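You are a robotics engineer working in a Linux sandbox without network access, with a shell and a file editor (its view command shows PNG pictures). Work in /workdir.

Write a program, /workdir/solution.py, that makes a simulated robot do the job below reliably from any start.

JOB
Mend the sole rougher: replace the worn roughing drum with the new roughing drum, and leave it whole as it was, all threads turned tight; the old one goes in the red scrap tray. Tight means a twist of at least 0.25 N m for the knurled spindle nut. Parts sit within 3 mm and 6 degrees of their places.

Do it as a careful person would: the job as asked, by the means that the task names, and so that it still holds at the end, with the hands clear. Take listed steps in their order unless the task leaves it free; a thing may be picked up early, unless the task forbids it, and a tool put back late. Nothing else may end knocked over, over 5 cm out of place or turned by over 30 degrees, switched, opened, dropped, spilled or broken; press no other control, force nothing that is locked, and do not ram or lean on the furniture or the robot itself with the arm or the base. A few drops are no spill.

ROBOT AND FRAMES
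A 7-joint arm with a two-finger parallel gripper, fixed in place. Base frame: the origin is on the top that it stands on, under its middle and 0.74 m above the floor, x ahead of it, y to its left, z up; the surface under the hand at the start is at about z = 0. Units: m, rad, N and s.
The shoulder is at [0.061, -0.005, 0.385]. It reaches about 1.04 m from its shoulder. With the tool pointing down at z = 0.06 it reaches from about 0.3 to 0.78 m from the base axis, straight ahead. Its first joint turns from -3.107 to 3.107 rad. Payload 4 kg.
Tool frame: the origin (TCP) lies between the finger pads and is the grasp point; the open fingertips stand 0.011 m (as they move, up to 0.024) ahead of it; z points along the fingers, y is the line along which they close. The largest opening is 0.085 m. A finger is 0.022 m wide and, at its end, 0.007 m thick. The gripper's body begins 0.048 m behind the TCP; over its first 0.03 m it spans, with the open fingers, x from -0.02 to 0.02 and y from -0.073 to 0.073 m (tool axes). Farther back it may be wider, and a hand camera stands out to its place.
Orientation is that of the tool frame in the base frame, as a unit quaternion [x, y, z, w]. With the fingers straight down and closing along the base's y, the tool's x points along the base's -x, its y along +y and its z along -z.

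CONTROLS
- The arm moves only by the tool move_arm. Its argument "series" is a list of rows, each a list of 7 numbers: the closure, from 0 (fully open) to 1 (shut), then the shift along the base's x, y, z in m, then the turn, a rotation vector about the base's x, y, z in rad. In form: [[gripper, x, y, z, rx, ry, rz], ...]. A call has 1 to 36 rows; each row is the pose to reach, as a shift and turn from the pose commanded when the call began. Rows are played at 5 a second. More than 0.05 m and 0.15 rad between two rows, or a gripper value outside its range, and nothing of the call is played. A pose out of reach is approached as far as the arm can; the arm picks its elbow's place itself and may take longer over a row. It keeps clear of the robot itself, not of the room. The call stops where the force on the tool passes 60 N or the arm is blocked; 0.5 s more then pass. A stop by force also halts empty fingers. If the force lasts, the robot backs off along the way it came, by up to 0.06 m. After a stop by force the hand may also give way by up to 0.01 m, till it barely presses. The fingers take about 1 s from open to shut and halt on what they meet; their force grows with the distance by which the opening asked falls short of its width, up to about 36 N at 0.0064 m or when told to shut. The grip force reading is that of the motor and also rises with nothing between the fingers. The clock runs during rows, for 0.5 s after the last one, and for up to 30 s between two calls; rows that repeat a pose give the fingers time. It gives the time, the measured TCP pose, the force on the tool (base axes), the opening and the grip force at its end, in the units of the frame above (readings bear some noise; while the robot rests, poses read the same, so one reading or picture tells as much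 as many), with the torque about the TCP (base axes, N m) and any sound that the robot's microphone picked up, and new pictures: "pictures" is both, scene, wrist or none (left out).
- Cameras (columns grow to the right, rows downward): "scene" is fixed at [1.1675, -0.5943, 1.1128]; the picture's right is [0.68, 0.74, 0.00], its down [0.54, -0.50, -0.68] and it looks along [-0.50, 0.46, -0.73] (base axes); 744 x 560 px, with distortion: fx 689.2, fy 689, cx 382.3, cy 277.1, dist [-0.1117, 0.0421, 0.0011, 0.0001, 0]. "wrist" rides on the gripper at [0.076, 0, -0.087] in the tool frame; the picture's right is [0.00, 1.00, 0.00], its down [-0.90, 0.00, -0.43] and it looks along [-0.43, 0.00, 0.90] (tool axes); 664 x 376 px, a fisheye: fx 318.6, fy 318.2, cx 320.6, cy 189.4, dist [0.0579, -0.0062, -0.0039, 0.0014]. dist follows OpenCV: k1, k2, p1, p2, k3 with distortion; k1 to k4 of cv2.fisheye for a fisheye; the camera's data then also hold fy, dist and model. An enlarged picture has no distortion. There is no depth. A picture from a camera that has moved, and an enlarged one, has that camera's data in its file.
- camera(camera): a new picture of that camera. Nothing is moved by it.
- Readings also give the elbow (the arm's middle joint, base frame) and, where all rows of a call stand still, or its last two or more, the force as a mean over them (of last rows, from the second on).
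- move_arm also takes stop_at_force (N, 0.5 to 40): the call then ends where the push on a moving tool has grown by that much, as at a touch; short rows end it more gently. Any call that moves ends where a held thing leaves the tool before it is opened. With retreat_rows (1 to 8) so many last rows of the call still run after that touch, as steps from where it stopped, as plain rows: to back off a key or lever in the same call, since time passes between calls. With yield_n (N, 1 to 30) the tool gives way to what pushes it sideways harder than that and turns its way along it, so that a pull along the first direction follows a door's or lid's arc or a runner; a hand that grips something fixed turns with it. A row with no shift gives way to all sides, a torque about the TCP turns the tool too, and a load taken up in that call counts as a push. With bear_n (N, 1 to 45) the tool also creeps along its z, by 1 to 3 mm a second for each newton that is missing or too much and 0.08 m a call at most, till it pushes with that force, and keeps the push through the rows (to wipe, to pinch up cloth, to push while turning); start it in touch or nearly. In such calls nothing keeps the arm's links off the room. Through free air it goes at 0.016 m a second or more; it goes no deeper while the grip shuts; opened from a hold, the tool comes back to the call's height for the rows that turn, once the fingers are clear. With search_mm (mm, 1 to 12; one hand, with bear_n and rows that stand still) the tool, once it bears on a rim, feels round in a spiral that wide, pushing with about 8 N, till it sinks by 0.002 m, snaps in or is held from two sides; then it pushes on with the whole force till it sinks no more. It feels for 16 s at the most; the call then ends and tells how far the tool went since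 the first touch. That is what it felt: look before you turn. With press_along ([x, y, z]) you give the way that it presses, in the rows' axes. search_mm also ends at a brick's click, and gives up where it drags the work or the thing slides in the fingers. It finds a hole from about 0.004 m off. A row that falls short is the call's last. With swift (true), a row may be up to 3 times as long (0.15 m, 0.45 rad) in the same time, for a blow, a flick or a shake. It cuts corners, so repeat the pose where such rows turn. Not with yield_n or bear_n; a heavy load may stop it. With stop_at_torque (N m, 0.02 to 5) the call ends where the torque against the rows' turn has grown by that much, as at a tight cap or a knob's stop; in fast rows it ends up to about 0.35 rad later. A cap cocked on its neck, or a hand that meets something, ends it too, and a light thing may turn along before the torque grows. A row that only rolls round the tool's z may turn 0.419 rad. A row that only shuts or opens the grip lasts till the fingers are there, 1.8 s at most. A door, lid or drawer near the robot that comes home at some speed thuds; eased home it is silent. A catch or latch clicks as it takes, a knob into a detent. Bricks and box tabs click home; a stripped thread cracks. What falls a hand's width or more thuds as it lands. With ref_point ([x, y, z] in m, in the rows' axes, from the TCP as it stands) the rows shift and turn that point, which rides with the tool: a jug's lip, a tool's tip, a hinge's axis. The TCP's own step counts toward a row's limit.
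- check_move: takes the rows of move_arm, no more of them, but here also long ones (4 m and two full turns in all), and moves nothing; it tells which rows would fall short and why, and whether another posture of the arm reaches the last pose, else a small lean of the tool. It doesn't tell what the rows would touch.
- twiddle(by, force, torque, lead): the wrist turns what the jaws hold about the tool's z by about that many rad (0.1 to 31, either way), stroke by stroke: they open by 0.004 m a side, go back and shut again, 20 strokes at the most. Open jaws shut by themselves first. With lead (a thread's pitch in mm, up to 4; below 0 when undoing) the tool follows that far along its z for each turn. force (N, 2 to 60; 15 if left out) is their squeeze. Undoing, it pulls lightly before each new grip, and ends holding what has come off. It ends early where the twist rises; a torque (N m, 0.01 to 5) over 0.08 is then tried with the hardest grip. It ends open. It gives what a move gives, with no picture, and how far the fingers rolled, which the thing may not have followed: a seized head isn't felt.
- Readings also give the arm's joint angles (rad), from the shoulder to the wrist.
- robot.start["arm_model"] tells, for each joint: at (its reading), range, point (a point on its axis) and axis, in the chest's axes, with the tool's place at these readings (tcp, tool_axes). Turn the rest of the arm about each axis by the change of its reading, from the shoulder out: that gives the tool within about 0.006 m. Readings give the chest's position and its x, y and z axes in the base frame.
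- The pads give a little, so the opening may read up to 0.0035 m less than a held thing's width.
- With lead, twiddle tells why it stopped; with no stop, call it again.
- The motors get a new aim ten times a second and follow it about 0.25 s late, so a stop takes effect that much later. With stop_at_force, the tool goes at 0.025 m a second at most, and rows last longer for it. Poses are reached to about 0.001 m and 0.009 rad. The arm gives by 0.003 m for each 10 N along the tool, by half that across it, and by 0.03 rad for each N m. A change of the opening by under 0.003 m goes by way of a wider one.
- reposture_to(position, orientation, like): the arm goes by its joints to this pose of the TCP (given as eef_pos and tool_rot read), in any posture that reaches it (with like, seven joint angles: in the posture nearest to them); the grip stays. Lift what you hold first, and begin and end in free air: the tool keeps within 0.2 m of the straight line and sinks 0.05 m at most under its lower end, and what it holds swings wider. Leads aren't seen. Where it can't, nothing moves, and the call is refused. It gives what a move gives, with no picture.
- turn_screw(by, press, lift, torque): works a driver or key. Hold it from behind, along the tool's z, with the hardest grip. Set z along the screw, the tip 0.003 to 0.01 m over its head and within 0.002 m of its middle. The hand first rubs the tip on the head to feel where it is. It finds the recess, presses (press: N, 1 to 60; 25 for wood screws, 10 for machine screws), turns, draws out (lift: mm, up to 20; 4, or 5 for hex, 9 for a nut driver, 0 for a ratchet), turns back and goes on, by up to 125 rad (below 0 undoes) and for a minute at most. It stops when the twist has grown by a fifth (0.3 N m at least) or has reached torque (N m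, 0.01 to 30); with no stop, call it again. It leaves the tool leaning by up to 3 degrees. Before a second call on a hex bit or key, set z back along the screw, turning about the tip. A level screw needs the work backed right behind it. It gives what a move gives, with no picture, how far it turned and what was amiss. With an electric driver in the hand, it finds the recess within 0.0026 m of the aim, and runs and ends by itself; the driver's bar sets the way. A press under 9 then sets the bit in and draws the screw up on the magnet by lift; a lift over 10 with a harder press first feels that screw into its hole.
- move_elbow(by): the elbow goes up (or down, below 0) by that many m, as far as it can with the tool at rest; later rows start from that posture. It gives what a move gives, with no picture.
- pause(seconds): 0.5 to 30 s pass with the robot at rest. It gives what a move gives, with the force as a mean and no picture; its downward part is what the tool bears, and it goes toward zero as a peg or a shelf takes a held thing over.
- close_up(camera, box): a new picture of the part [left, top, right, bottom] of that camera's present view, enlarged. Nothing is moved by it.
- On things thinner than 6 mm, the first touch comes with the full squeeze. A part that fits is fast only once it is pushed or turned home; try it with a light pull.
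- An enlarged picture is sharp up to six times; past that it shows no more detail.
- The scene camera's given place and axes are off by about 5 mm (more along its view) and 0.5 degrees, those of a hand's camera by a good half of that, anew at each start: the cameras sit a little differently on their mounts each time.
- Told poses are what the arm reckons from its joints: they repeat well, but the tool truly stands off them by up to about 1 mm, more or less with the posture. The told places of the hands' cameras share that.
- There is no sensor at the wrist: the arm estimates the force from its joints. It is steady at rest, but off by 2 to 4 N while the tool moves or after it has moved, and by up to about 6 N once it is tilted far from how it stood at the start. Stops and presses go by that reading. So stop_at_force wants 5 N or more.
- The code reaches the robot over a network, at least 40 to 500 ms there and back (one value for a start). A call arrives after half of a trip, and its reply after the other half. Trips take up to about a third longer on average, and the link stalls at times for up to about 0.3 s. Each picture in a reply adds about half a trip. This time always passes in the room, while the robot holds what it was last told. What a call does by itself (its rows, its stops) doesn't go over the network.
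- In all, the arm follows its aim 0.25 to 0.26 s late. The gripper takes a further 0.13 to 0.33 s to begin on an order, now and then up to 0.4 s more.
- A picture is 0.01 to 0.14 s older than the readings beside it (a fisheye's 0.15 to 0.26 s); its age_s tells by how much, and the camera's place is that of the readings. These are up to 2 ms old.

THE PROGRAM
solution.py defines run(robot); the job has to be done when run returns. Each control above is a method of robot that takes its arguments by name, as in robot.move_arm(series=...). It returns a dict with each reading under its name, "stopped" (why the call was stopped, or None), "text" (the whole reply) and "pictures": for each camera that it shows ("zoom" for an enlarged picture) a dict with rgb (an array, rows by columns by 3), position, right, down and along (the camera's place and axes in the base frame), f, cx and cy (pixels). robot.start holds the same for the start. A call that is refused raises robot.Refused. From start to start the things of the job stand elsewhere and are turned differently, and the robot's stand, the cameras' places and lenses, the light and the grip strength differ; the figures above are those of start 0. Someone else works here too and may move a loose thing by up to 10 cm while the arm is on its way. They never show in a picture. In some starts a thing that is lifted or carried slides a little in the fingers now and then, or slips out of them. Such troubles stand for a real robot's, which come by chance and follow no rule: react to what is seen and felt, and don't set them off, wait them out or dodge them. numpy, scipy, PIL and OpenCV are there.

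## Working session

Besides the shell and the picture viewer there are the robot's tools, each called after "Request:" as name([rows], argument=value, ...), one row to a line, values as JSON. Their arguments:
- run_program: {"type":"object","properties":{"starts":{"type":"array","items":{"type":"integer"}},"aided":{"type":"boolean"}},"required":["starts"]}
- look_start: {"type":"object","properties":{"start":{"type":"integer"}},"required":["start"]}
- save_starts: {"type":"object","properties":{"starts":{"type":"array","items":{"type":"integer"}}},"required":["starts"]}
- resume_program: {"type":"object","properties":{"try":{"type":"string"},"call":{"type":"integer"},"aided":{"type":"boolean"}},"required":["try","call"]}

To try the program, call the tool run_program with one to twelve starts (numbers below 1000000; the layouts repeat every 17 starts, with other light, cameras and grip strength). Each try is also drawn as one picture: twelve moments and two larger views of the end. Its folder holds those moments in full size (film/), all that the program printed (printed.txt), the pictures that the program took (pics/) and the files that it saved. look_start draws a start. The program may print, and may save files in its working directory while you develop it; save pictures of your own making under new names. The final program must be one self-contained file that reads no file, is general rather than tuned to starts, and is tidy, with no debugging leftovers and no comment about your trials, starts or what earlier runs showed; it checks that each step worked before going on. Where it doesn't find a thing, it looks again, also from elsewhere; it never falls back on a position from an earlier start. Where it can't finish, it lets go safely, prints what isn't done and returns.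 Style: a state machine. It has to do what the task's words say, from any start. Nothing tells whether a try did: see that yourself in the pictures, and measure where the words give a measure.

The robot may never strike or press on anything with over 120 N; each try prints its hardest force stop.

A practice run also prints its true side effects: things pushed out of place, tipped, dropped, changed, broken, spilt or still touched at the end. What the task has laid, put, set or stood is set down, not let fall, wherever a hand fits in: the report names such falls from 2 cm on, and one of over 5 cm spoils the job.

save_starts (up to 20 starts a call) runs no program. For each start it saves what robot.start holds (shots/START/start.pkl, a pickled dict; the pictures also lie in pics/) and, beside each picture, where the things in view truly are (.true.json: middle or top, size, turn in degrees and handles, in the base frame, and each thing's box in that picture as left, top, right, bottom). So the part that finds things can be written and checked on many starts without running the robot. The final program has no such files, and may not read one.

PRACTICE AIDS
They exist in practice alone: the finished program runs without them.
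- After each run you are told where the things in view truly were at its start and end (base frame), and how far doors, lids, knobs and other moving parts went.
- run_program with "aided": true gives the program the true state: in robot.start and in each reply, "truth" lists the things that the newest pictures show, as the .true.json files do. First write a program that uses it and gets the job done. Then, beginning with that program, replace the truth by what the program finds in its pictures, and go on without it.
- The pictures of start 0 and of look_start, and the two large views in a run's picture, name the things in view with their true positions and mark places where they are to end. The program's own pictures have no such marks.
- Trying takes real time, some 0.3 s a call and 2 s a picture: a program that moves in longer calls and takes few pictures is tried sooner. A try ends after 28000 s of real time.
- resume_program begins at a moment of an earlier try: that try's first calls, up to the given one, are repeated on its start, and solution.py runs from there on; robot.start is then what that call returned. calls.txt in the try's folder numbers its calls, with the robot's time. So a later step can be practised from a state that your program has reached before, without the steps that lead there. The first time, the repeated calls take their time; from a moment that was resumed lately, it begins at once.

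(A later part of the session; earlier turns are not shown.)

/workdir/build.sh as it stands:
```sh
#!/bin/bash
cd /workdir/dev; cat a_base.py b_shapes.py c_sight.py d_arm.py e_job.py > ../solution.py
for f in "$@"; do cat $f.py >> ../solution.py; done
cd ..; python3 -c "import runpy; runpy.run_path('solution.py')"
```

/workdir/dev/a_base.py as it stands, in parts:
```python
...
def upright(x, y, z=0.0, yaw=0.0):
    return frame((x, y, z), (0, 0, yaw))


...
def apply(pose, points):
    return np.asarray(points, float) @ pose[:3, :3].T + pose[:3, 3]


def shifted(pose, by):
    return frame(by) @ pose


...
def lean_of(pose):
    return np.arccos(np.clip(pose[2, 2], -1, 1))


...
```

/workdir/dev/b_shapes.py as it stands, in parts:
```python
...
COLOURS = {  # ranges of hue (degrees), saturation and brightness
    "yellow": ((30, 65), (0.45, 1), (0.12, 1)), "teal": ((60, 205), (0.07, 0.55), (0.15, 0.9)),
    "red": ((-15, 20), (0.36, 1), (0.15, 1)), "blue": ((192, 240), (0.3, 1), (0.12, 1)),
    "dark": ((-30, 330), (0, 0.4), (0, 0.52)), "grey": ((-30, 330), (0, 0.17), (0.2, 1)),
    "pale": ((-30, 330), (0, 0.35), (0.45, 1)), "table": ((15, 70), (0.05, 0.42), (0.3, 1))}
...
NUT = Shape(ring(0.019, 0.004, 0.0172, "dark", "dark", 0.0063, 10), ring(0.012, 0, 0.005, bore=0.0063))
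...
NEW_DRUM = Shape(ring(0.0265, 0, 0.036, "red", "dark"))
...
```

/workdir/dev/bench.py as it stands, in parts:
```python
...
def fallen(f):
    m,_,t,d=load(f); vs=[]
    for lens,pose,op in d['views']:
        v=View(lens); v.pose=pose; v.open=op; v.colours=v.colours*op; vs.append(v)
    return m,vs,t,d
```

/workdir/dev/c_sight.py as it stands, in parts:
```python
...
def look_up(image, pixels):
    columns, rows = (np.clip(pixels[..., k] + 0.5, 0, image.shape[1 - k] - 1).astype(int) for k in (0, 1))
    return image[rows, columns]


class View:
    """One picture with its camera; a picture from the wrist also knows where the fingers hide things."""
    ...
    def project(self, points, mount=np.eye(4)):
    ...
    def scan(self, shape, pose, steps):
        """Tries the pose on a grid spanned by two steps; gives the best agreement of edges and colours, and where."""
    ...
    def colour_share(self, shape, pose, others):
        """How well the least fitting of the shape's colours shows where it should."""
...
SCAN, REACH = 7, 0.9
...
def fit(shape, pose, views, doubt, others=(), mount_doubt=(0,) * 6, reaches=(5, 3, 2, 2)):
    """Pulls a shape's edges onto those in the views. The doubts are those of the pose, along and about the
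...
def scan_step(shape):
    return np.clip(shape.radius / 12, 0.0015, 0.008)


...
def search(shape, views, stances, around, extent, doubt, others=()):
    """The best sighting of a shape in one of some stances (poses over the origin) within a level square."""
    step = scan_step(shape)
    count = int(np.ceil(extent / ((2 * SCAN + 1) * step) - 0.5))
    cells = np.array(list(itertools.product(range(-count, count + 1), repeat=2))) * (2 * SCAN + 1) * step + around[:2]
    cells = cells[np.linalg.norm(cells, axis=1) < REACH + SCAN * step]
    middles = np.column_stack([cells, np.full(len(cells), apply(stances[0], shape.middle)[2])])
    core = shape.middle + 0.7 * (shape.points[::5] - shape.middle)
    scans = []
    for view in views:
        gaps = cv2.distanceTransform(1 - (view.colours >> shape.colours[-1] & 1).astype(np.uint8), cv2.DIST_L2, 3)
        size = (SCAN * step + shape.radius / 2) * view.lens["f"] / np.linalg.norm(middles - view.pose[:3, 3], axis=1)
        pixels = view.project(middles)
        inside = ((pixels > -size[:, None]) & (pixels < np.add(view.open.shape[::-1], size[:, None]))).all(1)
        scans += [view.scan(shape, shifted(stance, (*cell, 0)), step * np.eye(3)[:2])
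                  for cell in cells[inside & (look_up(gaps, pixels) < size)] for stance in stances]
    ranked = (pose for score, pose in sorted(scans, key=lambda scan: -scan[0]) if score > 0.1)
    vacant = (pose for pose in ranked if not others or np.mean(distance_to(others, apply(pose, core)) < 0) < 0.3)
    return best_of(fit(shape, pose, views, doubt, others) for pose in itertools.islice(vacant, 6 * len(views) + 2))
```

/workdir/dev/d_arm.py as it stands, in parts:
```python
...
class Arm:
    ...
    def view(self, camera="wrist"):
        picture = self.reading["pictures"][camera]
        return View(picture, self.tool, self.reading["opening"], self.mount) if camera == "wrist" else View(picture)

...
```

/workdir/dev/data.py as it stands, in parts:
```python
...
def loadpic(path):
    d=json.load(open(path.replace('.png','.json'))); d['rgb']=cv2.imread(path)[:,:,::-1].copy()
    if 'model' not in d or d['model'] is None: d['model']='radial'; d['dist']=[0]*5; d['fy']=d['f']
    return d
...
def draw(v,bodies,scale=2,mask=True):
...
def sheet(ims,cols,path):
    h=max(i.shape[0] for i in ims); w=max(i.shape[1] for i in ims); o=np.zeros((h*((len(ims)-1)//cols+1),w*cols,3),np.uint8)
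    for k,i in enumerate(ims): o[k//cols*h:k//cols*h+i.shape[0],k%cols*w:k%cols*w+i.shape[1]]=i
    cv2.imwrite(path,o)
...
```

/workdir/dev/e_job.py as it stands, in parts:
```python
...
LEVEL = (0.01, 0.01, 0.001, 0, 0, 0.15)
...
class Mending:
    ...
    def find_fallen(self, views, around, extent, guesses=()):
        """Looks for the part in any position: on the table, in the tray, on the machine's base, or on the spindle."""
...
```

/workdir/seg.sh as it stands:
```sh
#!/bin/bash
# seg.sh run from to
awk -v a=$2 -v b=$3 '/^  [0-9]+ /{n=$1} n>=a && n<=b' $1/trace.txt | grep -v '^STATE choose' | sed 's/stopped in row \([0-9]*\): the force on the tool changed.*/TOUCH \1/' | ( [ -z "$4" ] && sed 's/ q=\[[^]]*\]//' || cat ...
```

```bash
cd /workdir && ls runs/026_start204 runs/026_start204/pics | head -80; cat runs/026_start204/calls.txt | sed -n 95,135p | cut -c1-220
```

```text
runs/026_start204:
calls.txt
film
film.png
pics
printed.txt
solution.py

runs/026_start204/pics:
000_scene.json
000_scene.png
000_wrist.json
000_wrist.png
002_wrist.json
002_wrist.png
005_wrist.json
005_wrist.png
008_wrist.json
008_wrist.png
010_wrist.json
010_wrist.png
013_wrist.json
013_wrist.png
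016_scene.json
016_scene.png
016_wrist.json
016_wrist.png
026_wrist.json
026_wrist.png
032_wrist.json
032_wrist.png
047_wrist.json
047_wrist.png
053_wrist.json
053_wrist.png
061_wrist.json
061_wrist.png
066_wrist.json
066_wrist.png
074_wrist.json
074_wrist.png
079_wrist.json
079_wrist.png
087_wrist.json
087_wrist.png
093_wrist.json
093_wrist.png
101_wrist.json
101_wrist.png
104_wrist.json
104_wrist.png
109_wrist.json
109_wrist.png
112_wrist.json
112_wrist.png
114_wrist.json
114_wrist.png
119_wrist.json
119_wrist.png
122_scene.json
122_scene.png
122_wrist.json
122_wrist.png
124_wrist.json
124_wrist.png
126_wrist.json
126_wrist.png
128_wrist.json
128_wrist.png
133_wrist.json
133_wrist.png
135_wrist.json
135_wrist.png
140_wrist.json
140_wrist.png
143_scene.json
143_scene.png
143_wrist.json
143_wrist.png
145_wrist.json
95 380.2 s move_arm
96 381.4 s move_arm
97 383.5 s move_arm
98 385.1 s move_arm
99 388.2 s move_arm
100 390.1 s move_arm
101 395.0 s move_arm
102 395.9 s move_arm
103 397.1 s move_arm
104 401.7 s move_arm
105 402.9 s move_arm
106 406.1 s move_arm
107 407.3 s move_arm
108 410.6 s move_arm
109 411.8 s move_arm
110 417.6 s move_arm
111 419.3 s move_arm
112 420.3 s move_arm
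113 421.5 s move_arm
114 423.0 s move_arm
115 424.2 s move_arm
116 426.1 s move_arm
117 427.6 s move_arm
118 432.4 s move_arm
119 434.0 s move_arm
120 435.1 s move_arm
121 440.2 s move_arm
122 441.1 s move_arm
123 442.3 s move_arm
124 447.0 s move_arm
125 448.1 s move_arm
126 451.5 s move_arm
127 452.6 s move_arm
128 456.0 s move_arm
129 457.1 s move_arm
130 462.8 s move_arm
131 464.5 s move_arm
132 465.5 s move_arm
133 466.6 s move_arm
134 468.1 s move_arm
135 469.3 s move_arm
```

View /workdir/runs/026_start204/film.png

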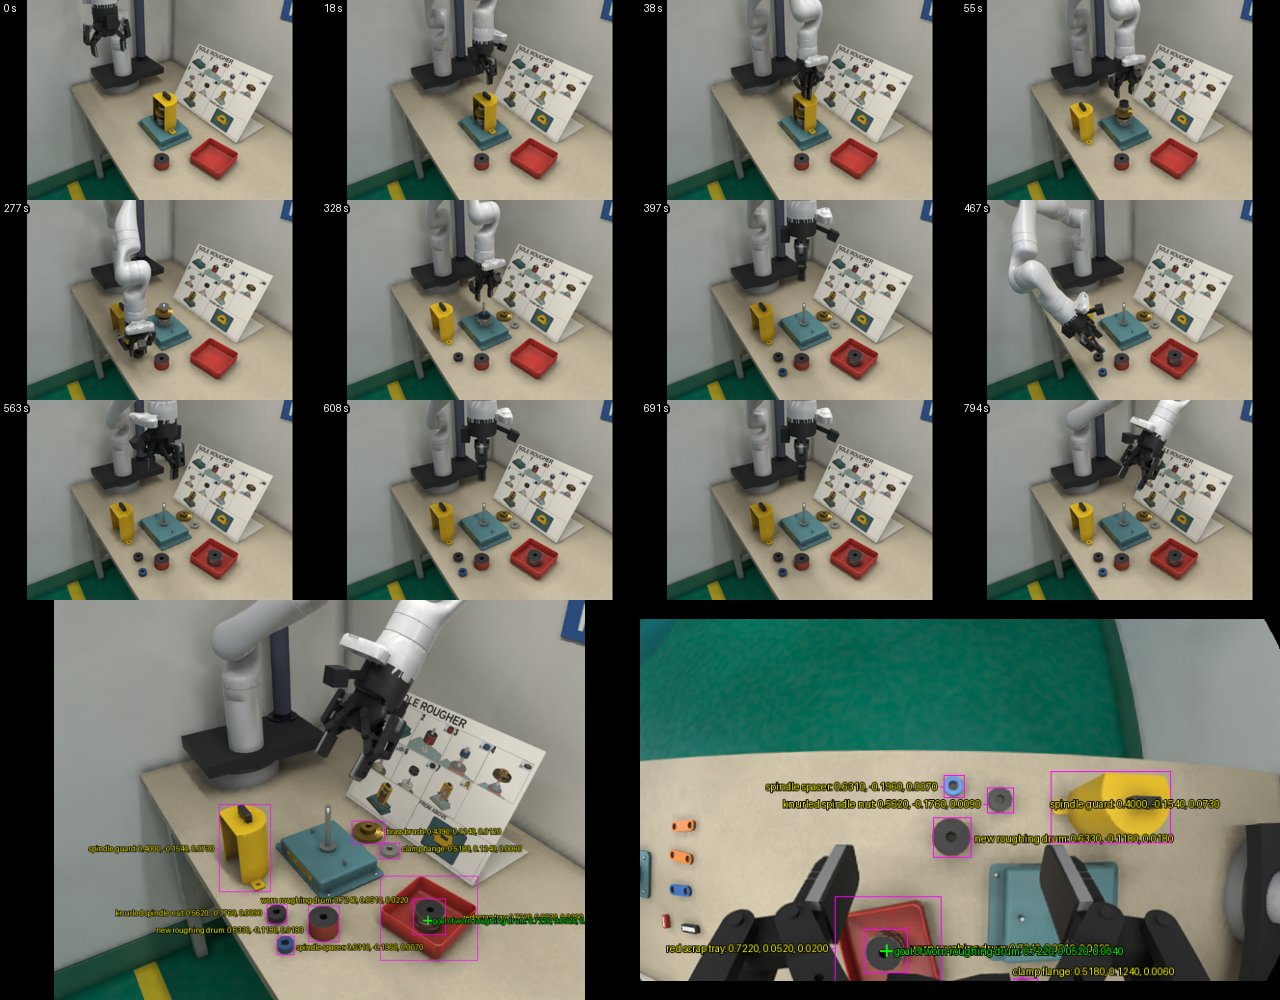

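View /workdir/runs/026_start205/film.png

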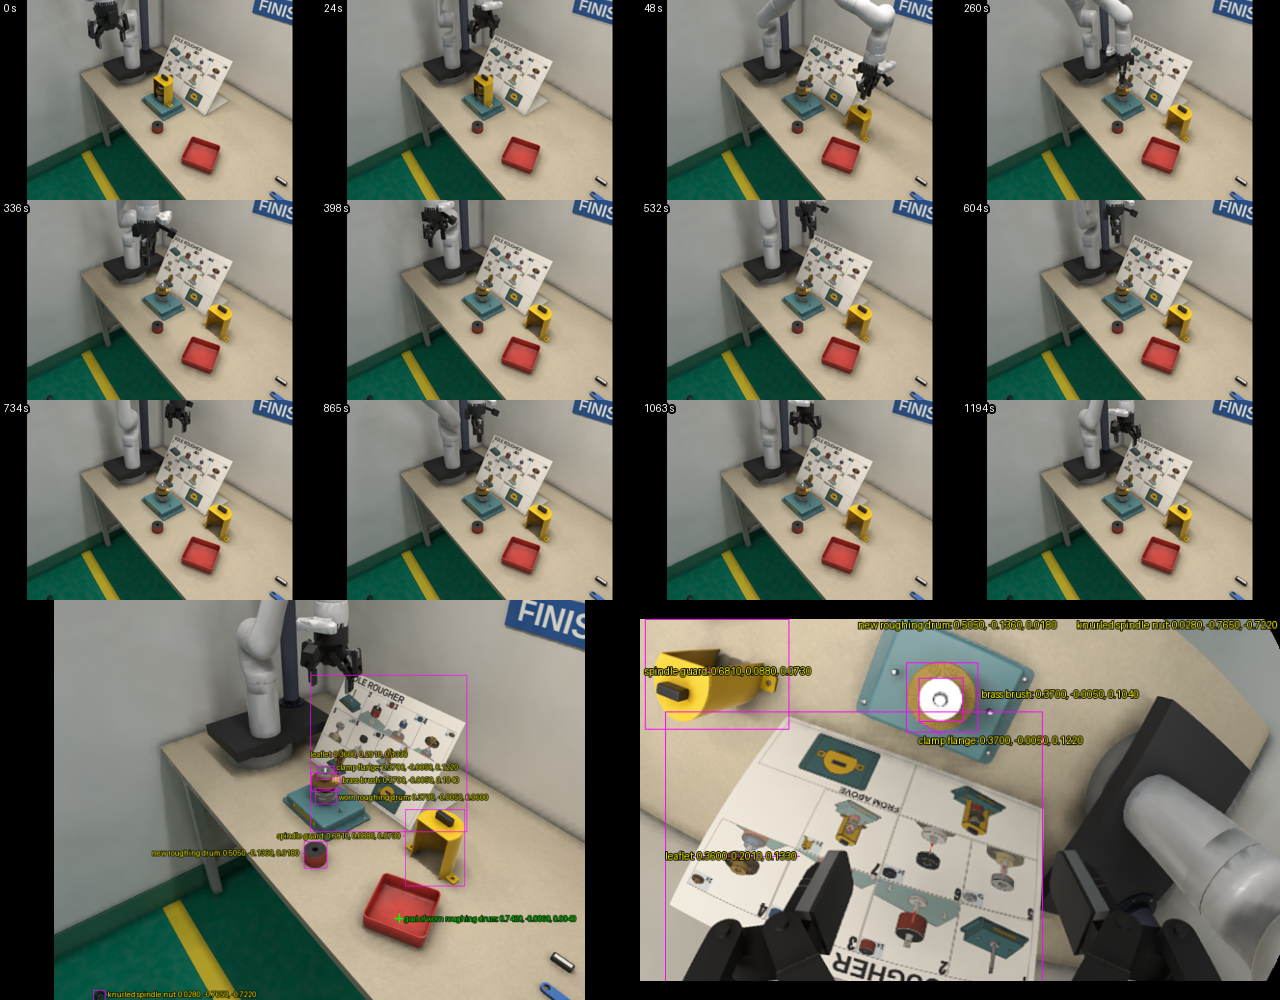

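```bash
cd /workdir && cat mont.py; python3 - <<'E'
from PIL import Image
ims=[Image.open(f'runs/026_start204/pics/{n}_wrist.png') for n in ('112','114','133','135')]
W,H=ims[0].size
o=Image.new('RGB',(2*W,2*H))
for i,m in enumerate(ims): o.paste(m,((i%2)*W,(i//2)*H))
o.save('/tmp/m.png')
E
sed -n 25,50p runs/026_start205/calls.txt; cat dev/data.py dev/bench.py
```

```text
import sys,cv2,numpy as np
out=sys.argv[1]; cols=int(sys.argv[2]); w=int(sys.argv[3]); fs=sys.argv[4:]
ims=[cv2.imread(f) for f in fs]
ims=[cv2.resize(i,(w,int(i.shape[0]*w/i.shape[1])),interpolation=cv2.INTER_AREA if i.shape[1]>w else cv2.INTER_CUBIC) for i in ims]
h=max(i.shape[0] for i in ims)
t=[]
for i,f in zip(ims,fs):
    c=np.zeros((h,w,3),np.uint8); c[:i.shape[0]]=i
    cv2.putText(c,'/'.join(f.split('/')[-3:]).replace('/pics','')[-34:],(3,13),0,0.45,(255,0,255),1); t.append(c)
while len(t)%cols: t.append(t[0]*0)
cv2.imwrite(out,np.vstack([np.hstack(t[i:i+cols]) for i in range(0,len(t),cols)]))
25 52.3 s move_arm
26 53.2 s move_arm
27 55.0 s move_arm
28 118.5 s twiddle
29 191.1 s twiddle
30 260.4 s twiddle
31 261.6 s move_arm
32 262.6 s move_arm
33 265.9 s move_arm
34 267.4 s move_arm
35 268.9 s move_arm
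36 273.5 s move_arm
37 277.3 s move_arm
38 278.3 s move_arm
39 283.0 s move_arm
40 283.8 s move_arm
41 284.7 s move_arm
42 318.0 s move_arm
43 319.0 s move_arm
44 322.2 s move_arm
45 323.2 s move_arm
46 326.3 s move_arm
47 327.3 s move_arm
48 330.3 s move_arm
49 331.3 s move_arm
50 336.0 s move_arm
import json,glob,os,pickle,time
src=''.join(open(f'/workdir/dev/{n}.py').read() for n in ('a_base','b_shapes','c_sight','d_arm','e_job'))
exec(compile(src,'core','exec'))
np.set_printoptions(precision=2,suppress=True,linewidth=200)
NAMES={'guard':'spindle guard','nut':'knurled spindle nut','flange':'clamp flange','brush':'brass brush','spacer':'spindle spacer','worn':'worn roughing drum','new':'new roughing drum'}
SH={'guard':GUARD,'nut':NUT,'flange':FLANGE,'brush':BRUSH,'spacer':SPACER,'worn':WORN_DRUM,'new':NEW_DRUM}
def loadpic(path):
    d=json.load(open(path.replace('.png','.json'))); d['rgb']=cv2.imread(path)[:,:,::-1].copy()
    if 'model' not in d or d['model'] is None: d['model']='radial'; d['dist']=[0]*5; d['fy']=d['f']
    return d
def entries(run):
    L=json.load(open(run+'/log.json')); files=sorted(glob.glob(run+'/pics/*.png')); out=[]; i=0
    for l in L:
        for c in l['cams']:
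            f=files[i]; i+=1
            out.append(dict(l,cam=f.split('_')[-1][:-4],file=f))
    return out
def view(e):
    p=loadpic(e['file'])
    return View(p) if e['cam']=='scene' else View(p,np.array(e['tool']),e['w'])
def truth(e,k):
    for t in e['truth'] or []:
        if t['name']==NAMES[k]:
            p=upright(*t['centre'][:2],t['centre'][2]-t['size'][2]/2,np.radians(t['yaw']))
            return p@frame((0,-0.013,0)) if k=='guard' else p
def machine(es):
    g=truth(es[0],'guard'); w=truth(es[0],'worn'); return upright(*w[:2,3],0,yaw_of(g))
def draw(v,bodies,scale=2,mask=True):
    im=cv2.resize(np.ascontiguousarray(v.lens['rgb'][:,:,::-1]),None,fx=scale,fy=scale,interpolation=cv2.INTER_CUBIC)
    if mask:
        for c in cv2.findContours((v.open<.5).astype(np.uint8),cv2.RETR_LIST,cv2.CHAIN_APPROX_NONE)[0]: cv2.polylines(im,[c*scale],True,(255,255,0),1)
    for s,p in bodies:
        P=apply(p,s.edges_facing(apply(inverse(p),v.pose[:3,3]))[:,0]); P=P[~hidden_by(bodies,v.pose[:3,3],P)]
        for u in v.project(P):
            if np.abs(u).max()<5000: cv2.circle(im,tuple(np.round(((u+.5)*scale-.5)*8).astype(int)),8,(255,0,255),-1,cv2.LINE_AA,3)
    return im
def sheet(ims,cols,path):
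    h=max(i.shape[0] for i in ims); w=max(i.shape[1] for i in ims); o=np.zeros((h*((len(ims)-1)//cols+1),w*cols,3),np.uint8)
    for k,i in enumerate(ims): o[k//cols*h:k//cols*h+i.shape[0],k%cols*w:k%cols*w+i.shape[1]]=i
    cv2.imwrite(path,o)
RUNS=[r for r in sorted(glob.glob('/workdir/runs/009_*')+glob.glob('/workdir/runs/010_*'))]
def ortho(v,pose,z,hx,hy,res,grid=.01):
    a=np.arange(-hx,hx,res); b=np.arange(hy,-hy,-res); A,B=np.meshgrid(a,b)
    im=cv2.remap(np.ascontiguousarray(v.lens['rgb'][:,:,::-1]),v.project(apply(pose,np.stack([A,B,A*0+z],-1))).astype(np.float32),None,cv2.INTER_CUBIC)
    for x in np.arange(-int(hx/grid),int(hx/grid)+1)*grid:
        for y in np.arange(-int(hy/grid),int(hy/grid)+1)*grid:
            cv2.circle(im,(int(round((x+hx)/res)),int(round((hy-y)/res))),2 if abs(x/.05-round(x/.05))<1e-6 and abs(y/.05-round(y/.05))<1e-6 else 1,(255,0,255),-1)
    return im
def shot(k):
    st=pickle.load(open(f'/workdir/shots/{k}/start.pkl','rb'))
    tr=[]
    for c in ('scene','wrist'):
        d=json.load(open(f'/workdir/shots/{k}/pics/000_{c}.true.json')); tr+=d if isinstance(d,list) else d['things']
    tool=frame(st['eef_pos'],Rotation.from_quat(st['tool_rot']).as_rotvec())
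    return dict(truth=tr),View(st['pictures']['scene']),View(st['pictures']['wrist'],tool,st['opening'])
def other(e,name):
    for t in e['truth'] or []:
        if name in t['name']: return upright(*t.get('top',t.get('centre'))[:2],0,np.radians(t['yaw']))
def calibrate(es):
    m=machine(es); sv=[view(e) for e in es if e['tag']=='survey']
    s=fit(MACHINE,m,sv,[.003,.003,.0003,0,0,.05],[],[.003]*3+[.006]*3,(10,8,6,4,3,2,2)); return s
def cview(e,mount):
    p=loadpic(e['file'])
    return View(p) if e['cam']=='scene' else View(p,np.array(e['tool']),e['w'],mount)
def coord(f,p,steps):
    p=list(p)
    for st in steps:
        for k in range(len(p)):
            xs=np.array([-2,-1,0,1,2])*st; ys=[]
            for x in xs: q=list(p); q[k]+=x; ys.append(f(q))
            a,b,c=np.polyfit(xs,ys,2); p[k]+=float(np.clip(-b/2/a,-2*st,2*st)) if a<0 else xs[np.argmax(ys)]
    return p
def sup(v,s,p,o=()):
    pts,n,f,m=v.match(s,p,o,2,np.eye(4)); miss=((v.project(apply(p,pts))-f)*n).sum(1); return np.minimum(2.5*m,1)*np.exp(-miss**2)
exec(open('/workdir/dev/data.py').read())
PARTS={p.name:p for p in [guard,nut,flange,brush,spacer,worn_drum,new_drum]}
TN={'guard':'spindle guard','spindle nut':'knurled spindle nut','clamp flange':'clamp flange','brass brush':'brass brush','spacer':'spindle spacer','worn drum':'worn roughing drum','new drum':'new roughing drum'}
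def load(f):
    d=pickle.load(open(f,'rb'))
    class R: start=dict(eef_pos=d['tool'][:3,3],tool_rot=Rotation.from_matrix(d['tool'][:3,:3]).as_quat(),opening=d['w'],pictures={'wrist':d['pic']})
    m=Mending(R); m.arm.mount=d['mount']; m.machine,m.tray,m.leaflet=d['machine'],d['tray'],d['leaflet']
    m.places={PARTS[k]:v for k,v in d['places'].items()}; p=PARTS[d['part']]; m.steps=[(p,d['goal'])]
    m.grip=Grasp(0,None,None,p.holds[d['hold']]); m.held=d.get('held')
    t=[t for t in d['truth'] or [] if t['name']==TN[d['part']]]
    return m,m.arm.view(),(t[0] if t else None),d
def error(m,pose,t):
    if t is None or pose is None: return np.zeros(3),0
    return (apply(pose,m.part.shape.middle)-t['centre'])*1e3,np.degrees(lean_of(pose))-t['tilt']
def crop(v,bodies,label,box=(170,90,470,340),scale=2):
    im=draw(v,bodies,scale,False)[box[1]*scale:box[3]*scale,box[0]*scale:box[2]*scale].copy(); cv2.putText(im,label,(5,20),0,.6,(0,0,255),2); return im
def fallen(f):
    m,_,t,d=load(f); vs=[]
    for lens,pose,op in d['views']:
        v=View(lens); v.pose=pose; v.open=op; v.colours=v.colours*op; vs.append(v)
    return m,vs,t,d
```

View /tmp/m.png

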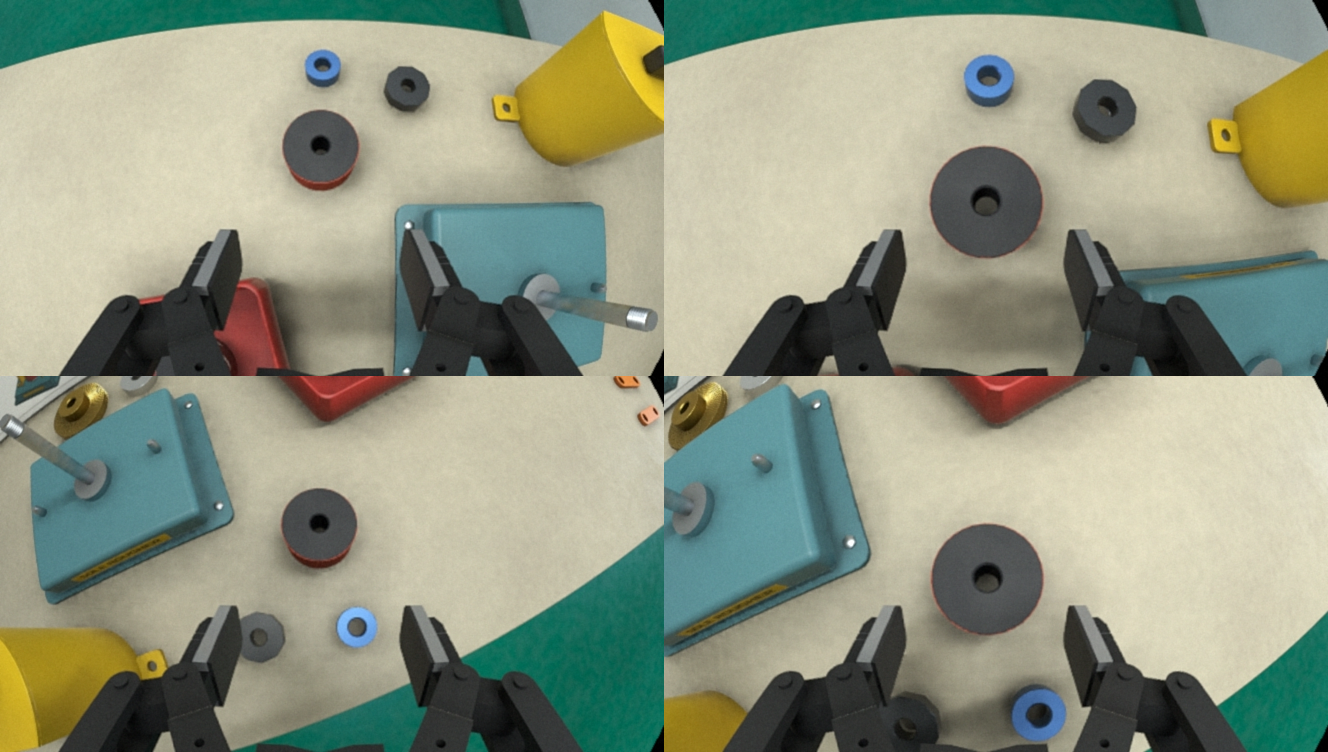

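```bash
cd /workdir && cat runs/026_start204/pics/114_wrist.json; cat > /tmp/t1.py <<'E'
exec(open('/workdir/dev/bench.py').read())
for n in ('112','114','135'):
    p=loadpic(f'/workdir/runs/026_start204/pics/{n}_wrist.png'); v=View(p)
    pose=upright(.633,-.118)
    print(n,'red px',int((v.colours>>2&1).sum()),'last colour',list(COLOURS)[NEW_DRUM.colours[-1]])
    s=search(NEW_DRUM,[v],[np.eye(4)],pose[:3,3],.01,LEVEL); print(' search',s.rating)
    sc=v.scan(NEW_DRUM,pose,scan_step(NEW_DRUM)*np.eye(3)[:2]); s=fit(NEW_DRUM,sc[1],[v],LEVEL); print(' scan',sc[0],'fit',s.rating,v.colour_share(NEW_DRUM,s.pose,[]))
    gaps_=cv2.distanceTransform(1-(v.colours>>2&1).astype(np.uint8),cv2.DIST_L2,3); print(' gap',look_up(gaps_,v.project(apply(pose,NEW_DRUM.middle))), (SCAN*scan_step(NEW_DRUM)+NEW_DRUM.radius/2)*v.lens['f']/np.linalg.norm(v.pose[:3,3]-apply(pose,NEW_DRUM.middle)))
E
python3 /tmp/t1.py
```

```text
{"position": [0.6325, -0.0994, 0.1757], "right": [-1.0, -0.0057, 0.0007], "down": [-0.0058, 0.9864, -0.1641], "along": [0.0003, -0.1641, -0.9864], "f": 318.6, "cx": 320.6, "cy": 189.4, "fy": 318.2, "dist": [0.0579, -0.0062, -0.0039, 0.0014], "model": "fisheye", "age_s": 0.184}112 red px 5328 last colour red
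 search 0.5232683660105673
 scan 0.8383145862974397 fit 0.5232683660105673 1.0
 gap 29.605 47.834565676741214
114 red px 67 last colour red
 search 0.0
 scan 0.8122209523994043 fit 0.6875735032354209 1.0
 gap 190.30452 69.63068548899564
135 red px 3308 last colour red
 search 0.0
 scan 0.720381270203761 fit 0.37149502122169303 1.0
 gap 154.71024 69.47005869806688
```

```bash
cd /workdir && python3 - <<'E'
p='dev/c_sight.py'; s=open(p).read()
s=s.replace("""        scans += [view.scan(shape, shifted(stance, (*cell, 0)), step * np.eye(3)[:2])
                  for cell in cells[inside & (look_up(gaps, pixels) < size)] for stance in stances]""",
"""        likely = (look_up(gaps, pixels) < size) | (np.abs(cells - around[:2]).max(1) < step)
        scans += [view.scan(shape, shifted(stance, (*cell, 0)), step * np.eye(3)[:2])
                  for cell in cells[inside & likely] for stance in stances]""")
open(p,'w').write(s)
E
python3 /tmp/t1.py; echo '_LIMIT=58' > dev/z_lim.py; ./build.sh z_log z_lim
```

```text
112 red px 5328 last colour red
 search 0.5232683660105673
 scan 0.8383145862974397 fit 0.5232683660105673 1.0
 gap 29.605 47.834565676741214
114 red px 67 last colour red
 search 0.6875735032354209
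 scan 0.8122209523994043 fit 0.6875735032354209 1.0
 gap 190.30452 69.63068548899564
135 red px 3308 last colour red
 search 0.37149502122169303
 scan 0.720381270203761 fit 0.37149502122169303 1.0
 gap 154.71024 69.47005869806688
```

Request:
run_program(starts=[205], aided=true)

```text
start 205: the program crashed; ended at 396 s after 58 calls; force stops 0; side effects: none; picture: runs/027_start205/film.png
truly, at the start (base frame, m): new roughing drum middle [0.505, -0.136, 0.018], turned -64.0 degrees; brass brush middle [0.37, -0.005, 0.104], turned 0.0 degrees; clamp flange middle [0.37, -0.005, 0.122], turned 0.0 degrees; spindle guard middle [0.37, 0.008, 0.107], turned 0.0 degrees; knurled spindle nut middle [0.37, -0.005, 0.137], turned 0.0 degrees; worn roughing drum middle [0.37, -0.005, 0.06], turned 0.0 degrees; red scrap tray top [0.742, -0.086, 0.004], turned 27.0 degrees
truly, at the end (base frame, m): new roughing drum middle [0.505, -0.136, 0.018], turned -64.0 degrees; brass brush middle [0.37, -0.005, 0.104], turned 0.0 degrees; clamp flange middle [0.37, -0.005, 0.122], turned 0.0 degrees; spindle guard middle [0.671, 0.108, 0.073], turned 0.0 degrees; knurled spindle nut middle [0.122, 0.064, 0.009], turned 11.0 degrees; worn roughing drum middle [0.37, -0.005, 0.06], turned 0.0 degrees; red scrap tray top [0.742, -0.086, 0.004], turned 27.0 degrees; leaflet middle [0.36, 0.202, 0.133], turned 2.0 degrees
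call 32 lift (spindle nut): it has left the fingers
Traceback (most recent call last):
  File "solution.py", line 1396, in run
    tap=_Tap(robot); _hook(tap); m=Mending(tap); m.run(); tap.say('END',m.steps==[]); print('cpu %.0f'%_time.process_time())
                                                 ~~~~~^^
  File "solution.py", line 787, in run
    state = getattr(self, state.name.lower())()
  File "solution.py", line 1372, in g
    r=f(self,*a,**k)
  File "solution.py", line 1307, in hunt
    views = [self.look_over(middle, middle[2] + part.shape.radius + 0.09, roll) for roll in (1.3, 0, -1.3)]
             ~~~~~~~~~~~~~~^^^^^^^^^^^^^^^^^^^^^^^^^^^^^^^^^^^^^^^^^^^^^^^^^^^^
  File "solution.py", line 885, in look_over
    self.travel(tool)
    ~~~~~~~~~~~^^^^^^
  File "solution.py", line 875, in travel
    self.arm.travel(target, ON_TABLE + self.bodies(), load)
    ~~~~~~~~~~~~~~~^^^^^^^^^^^^^^^^^^^^^^^^^^^^^^^^^^^^^^^^
  File "solution.py", line 667, in travel
    self.play(self.route(target, spheres, bodies))
    ~~~~~~~~~^^^^^^^^^^^^^^^^^^^^^^^^^^^^^^^^^^^^^
  File "solution.py", line 581, in play
    stopped = self.order("move_arm", series=self.rows(part), **options)
  File "solution.py", line 566, in order
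    self.reading = getattr(self.robot, control)(**arguments)
                   ~~~~~~~~~~~~~~~~~~~~~~~~~~~~^^^^^^^^^^^^^
  File "solution.py", line 1356, in call
    assert s.n<_LIMIT,'too many calls'
           ^^^^^^^^^^
AssertionError: too many calls
```

```bash
cd /workdir && ./seg.sh runs/027_start205 26 58; grep -h -B3 -A1 "SETBACK.*Dropped('it has left" runs/0{17,21,22,23}_*/trace.txt | grep -v STATE | sed 's/ q=\[[^]]*\]//' | cut -c1-260
```

```text
  26 move_arm[1] t=58.7 p=[0.3707, -0.0039, 0.1844] F=[-0.5, -2.0, -1.5] w=0.0543 g=0.1 
  27 move_arm[6] t=60.5 p=[0.3709, -0.0044, 0.1543] F=[0.9, 0.4, -2.2] w=0.0543 g=0.1 
STATE unscrew spindle nut laid aside
  28 twiddle[0] t=123.3 p=[0.3699, -0.0048, 0.1582] F=[0.5, 0.0, -1.6] w=0.0543 g=0.0 ['fingers rolled: -13.439', 'strokes: 5']
  29 twiddle[0] t=195.6 p=[0.37, -0.0046, 0.1624] F=[1.0, -1.2, -0.6] w=0.0543 g=0.1 ['fingers rolled: -12.566', 'strokes: 5']
  30 twiddle[0] t=265.1 p=[0.3698, -0.0048, 0.1716] F=[0.4, -0.2, -1.2] w=0.036 g=39.7 ['fingers rolled: -12.566', 'strokes: 5', 'stopped: it has come off its thread and is still held']
  31 move_arm[3] t=266.2 p=[0.3697, -0.0048, 0.1716] F=[-0.1, -0.6, -1.3] w=0.036 g=39.6 
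STATE lift spindle nut laid aside
  32 move_arm[2] t=267.2 p=[0.3695, -0.0052, 0.1993] F=[1.5, -1.4, -1.2] w=0.0285 g=1.1 
SETBACK State.LIFT Dropped('it has left the fingers')
STATE hunt spindle nut laid aside
  33 move_arm[3] t=269.0 p=[0.37, -0.0053, 0.1988] F=[1.8, -0.7, -0.4] w=0.0408 g=0.0 ['heard: thud']
  34 move_arm[4] t=270.4 p=[0.3698, -0.0058, 0.2689] F=[2.1, 0.1, -0.7] w=0.0408 g=0.1 
  UNWIND
  35 move_arm[6] t=272.2 p=[0.3695, -0.0054, 0.38] F=[0.8, 0.2, -2.0] w=0.0849 g=0.2 
  36 reposture_to[0] t=281.5 p=[0.48, -0.0072, 0.38] F=[0.0, -0.6, -0.7] w=0.0849 g=0.2 
  37 move_arm[11] t=284.3 p=[0.3694, -0.0051, 0.3803] F=[1.8, -2.4, -1.2] w=0.0849 g=0.1 
  38 move_arm[2 wrist] t=285.3 p=[0.3695, -0.0053, 0.3802] F=[1.5, -2.4, -1.3] w=0.0849 g=0.0 
  39 move_arm[20] t=290.0 p=[0.3696, -0.0049, 0.3794] F=[0.8, -0.4, -1.6] w=0.0849 g=0.0 
  40 move_arm[1] t=290.8 p=[0.3695, -0.0048, 0.3804] F=[1.1, -1.3, -1.2] w=0.0849 g=0.1 
  41 move_arm[2 both] t=291.8 p=[0.3695, -0.0048, 0.3804] F=[1.3, -2.1, -1.7] w=0.0849 g=0.1 
  FALLEN hunt spindle nut 0.46 err=[152.9  34.3  39.5] lean=66.5/0 yaw=-2.4
  42 move_arm[7] t=323.8 p=[0.3227, 0.0981, 0.1959] F=[0.5, -1.0, -0.8] w=0.0849 g=0.0 
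  43 move_arm[2 wrist] t=324.8 p=[0.3231, 0.0978, 0.1963] F=[-0.1, -1.0, -1.1] w=0.0849 g=0.1 
  44 move_arm[12] t=327.9 p=[0.3235, 0.0981, 0.1966] F=[1.2, 0.0, -0.8] w=0.0849 g=0.2 
  45 move_arm[2 wrist] t=328.9 p=[0.3236, 0.0981, 0.1966] F=[1.0, -0.5, -0.8] w=0.0849 g=0.0 
  46 move_arm[12] t=332.0 p=[0.319, 0.1071, 0.1784] F=[1.4, -0.9, -1.3] w=0.0849 g=0.1 
  47 move_arm[2 wrist] t=333.0 p=[0.3192, 0.1068, 0.1783] F=[1.7, -0.8, -0.7] w=0.0849 g=0.1 
  FALLEN hunt spindle nut 0.38 err=[158.8  -7.5   7.8] lean=65.3/0 yaw=-2.8
  48 move_arm[7] t=343.6 p=[0.3107, 0.1257, 0.3801] F=[2.2, -0.8, 0.0] w=0.0849 g=0.0 
  49 move_arm[2 wrist] t=344.6 p=[0.3105, 0.1257, 0.3799] F=[2.2, -1.1, -0.9] w=0.0849 g=0.1 
  50 move_arm[20] t=349.2 p=[0.3104, 0.1257, 0.3797] F=[0.4, -0.7, -1.2] w=0.0849 g=0.0 
  51 move_arm[1] t=350.1 p=[0.3104, 0.1258, 0.3796] F=[1.4, -1.1, -0.2] w=0.0849 g=0.1 
  52 move_arm[2 both] t=351.0 p=[0.3104, 0.1258, 0.3796] F=[1.0, -1.1, -0.5] w=0.0849 g=0.1 
  FALLEN hunt spindle nut 0.53 err=[159.7 -33.1  31.3] lean=91.1/0 yaw=0.4
  53 move_arm[7] t=383.1 p=[0.3445, 0.0285, 0.206] F=[0.5, -2.0, -0.9] w=0.0849 g=0.0 
  54 move_arm[2 wrist] t=384.1 p=[0.3444, 0.0288, 0.2062] F=[1.2, -1.8, -0.9] w=0.0849 g=0.0 
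  55 move_arm[12] t=387.2 p=[0.3448, 0.0287, 0.2064] F=[0.3, 0.5, -2.3] w=0.0849 g=0.1 
  56 move_arm[2 wrist] t=388.2 p=[0.3449, 0.0286, 0.2065] F=[0.5, -0.2, -1.5] w=0.0849 g=0.1 
  UNWIND
  57 move_arm[9] t=390.7 p=[0.3447, 0.0285, 0.3798] F=[-0.4, 0.9, -2.0] w=0.0849 g=0.1 
  58 reposture_to[0] t=396.3 p=[0.4781, 0.0423, 0.3799] F=[0.9, -0.4, -2.3] w=0.0849 g=0.1 
  188 move_arm[3] t=587.6 p=[0.6194, -0.1659, 0.038] F=[0.0, -1.1, 2.2] w=0.0343 g=19.5 
  189 move_arm[4] t=589.6 p=[0.6192, -0.1662, 0.0928] F=[0.4, -0.6, 1.1] w=0.0283 g=0.0 
SETBACK State.LIFT Dropped('it has left the fingers')
--
  73 move_arm[3] t=386.5 p=[0.3692, -0.0557, 0.1297] F=[0.8, -0.6, 2.5] w=0.036 g=35.3 
  74 move_arm[6] t=388.8 p=[0.3692, -0.0556, 0.2093] F=[-0.2, 0.5, 1.1] w=0.0317 g=0.1 ['stopped in row 6: the held thing left the tool; the commanded pose is now the measured one']
SETBACK State.LIFT Dropped('it has left the fingers')
--
  102 move_arm[3] t=454.3 p=[0.3704, -0.0558, 0.1045] F=[-0.5, 0.4, 1.2] w=0.0301 g=31.1 
  103 move_arm[7] t=456.4 p=[0.3698, -0.0562, 0.1771] F=[-0.2, 0.3, 2.2] w=0.0259 g=0.0 ['stopped in row 7: the held thing left the tool; the commanded pose is now the measured one']
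SETBACK State.LIFT Dropped('it has left the fingers')
--
  132 move_arm[3] t=516.9 p=[0.3775, -0.0574, 0.0708] F=[1.0, -0.1, 1.3] w=0.0528 g=38.9 
  133 move_arm[9] t=519.6 p=[0.3775, -0.0575, 0.1974] F=[0.3, 0.3, 1.5] w=0.0451 g=0.1 ['stopped in row 9: the held thing left the tool; the commanded pose is now the measured one']
SETBACK State.LIFT Dropped('it has left the fingers')
--
  34 move_arm[20] t=270.3 p=[0.4335, -0.243, 0.1547] F=[-0.1, 0.4, -0.9] w=0.036 g=41.0 
  35 move_arm[16] t=274.3 p=[0.4207, -0.3105, 0.0863] F=[-1.1, 0.5, -0.6] w=0.0284 g=0.1 ['stopped in row 16: the held thing left the tool; the commanded pose is now the measured one']
SETBACK State.CARRY Dropped('it has left the fingers')
--
  76 move_arm[3] t=368.5 p=[0.4201, -0.1548, 0.1046] F=[-1.0, 1.6, 0.0] w=0.029 g=23.6 
  77 move_arm[7] t=371.3 p=[0.4201, -0.1543, 0.1986] F=[0.2, 1.2, -0.6] w=0.0238 g=0.1 ['stopped in row 7: the held thing left the tool; the commanded pose is now the measured one']
SETBACK State.LIFT Dropped('it has left the fingers')
--
  103 move_arm[3] t=384.2 p=[0.6416, -0.328, 0.0286] F=[0.9, 0.0, -0.5] w=0.052 g=31.1 
  104 move_arm[4] t=386.6 p=[0.6417, -0.3287, 0.0839] F=[0.4, 0.6, -0.8] w=0.0456 g=0.0 ['stopped in row 4: the held thing left the tool; the commanded pose is now the measured one']
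SETBACK State.LIFT Dropped('it has left the fingers')
--
  102 move_arm[20] t=394.4 p=[0.4909, 0.0072, 0.2324] F=[0.4, 0.2, -2.6] w=0.0513 g=28.7 
  103 move_arm[20] t=396.4 p=[0.4751, 0.0041, 0.2845] F=[0.5, 1.2, -1.3] w=0.0456 g=0.1 ['stopped in row 8: the held thing left the tool; the commanded pose is now the measured one']
SETBACK State.CARRY Dropped('it has left the fingers')
--
  160 move_arm[1] t=494.9 p=[0.4707, -0.0051, 0.1947] F=[0.2, 0.5, -2.0] w=0.0345 g=29.2 
  161 move_arm[15] t=496.2 p=[0.4693, -0.0058, 0.1846] F=[0.3, 1.9, -1.1] w=0.0288 g=0.1 ['stopped in row 4: the held thing left the tool; the commanded pose is now the measured one']
SETBACK State.LOWER Dropped('it has left the fingers')
```

```bash
cd /workdir && ls runs/027_start205/*.pkl; cat > /tmp/t2.py <<'E'
exec(open('/workdir/dev/bench.py').read())
ims=[]
for n in ('041','052'):
    m,vs,t,d=fallen(f'/workdir/runs/027_start205/fallen_{n}.pkl'); t0=time.time()
    s=m.find_fallen(vs,*d['args']); print(s.rating,s.pose[:3,3],np.degrees(lean_of(s.pose)),time.time()-t0,m.leaflet)
    for v in vs: ims.append(draw(v,[(NUT,s.pose),(NUT,upright(.122,.064))],1,False))
sheet(ims,3,'/tmp/m.png')
E
python3 /tmp/t2.py
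```

```text
runs/027_start205/fallen_041.pkl
runs/027_start205/fallen_047.pkl
runs/027_start205/fallen_052.pkl
runs/027_start205/held_019.pkl
runs/027_start205/sight_024.pkl
0.4573414200705046 [0.27 0.09 0.05] 66.51051521911033 114.69784188270569 [[ 1.   -0.03  0.    0.36]
 [ 0.03  1.    0.    0.2 ]
 [ 0.    0.    1.    0.  ]
 [ 0.    0.    0.    1.  ]]
0.5299821041207735 [0.27 0.03 0.04] 91.1298254447206 131.93069577217102 [[ 1.   -0.03  0.    0.36]
 [ 0.03  1.    0.    0.2 ]
 [ 0.    0.    1.    0.  ]
 [ 0.    0.    0.    1.  ]]
```

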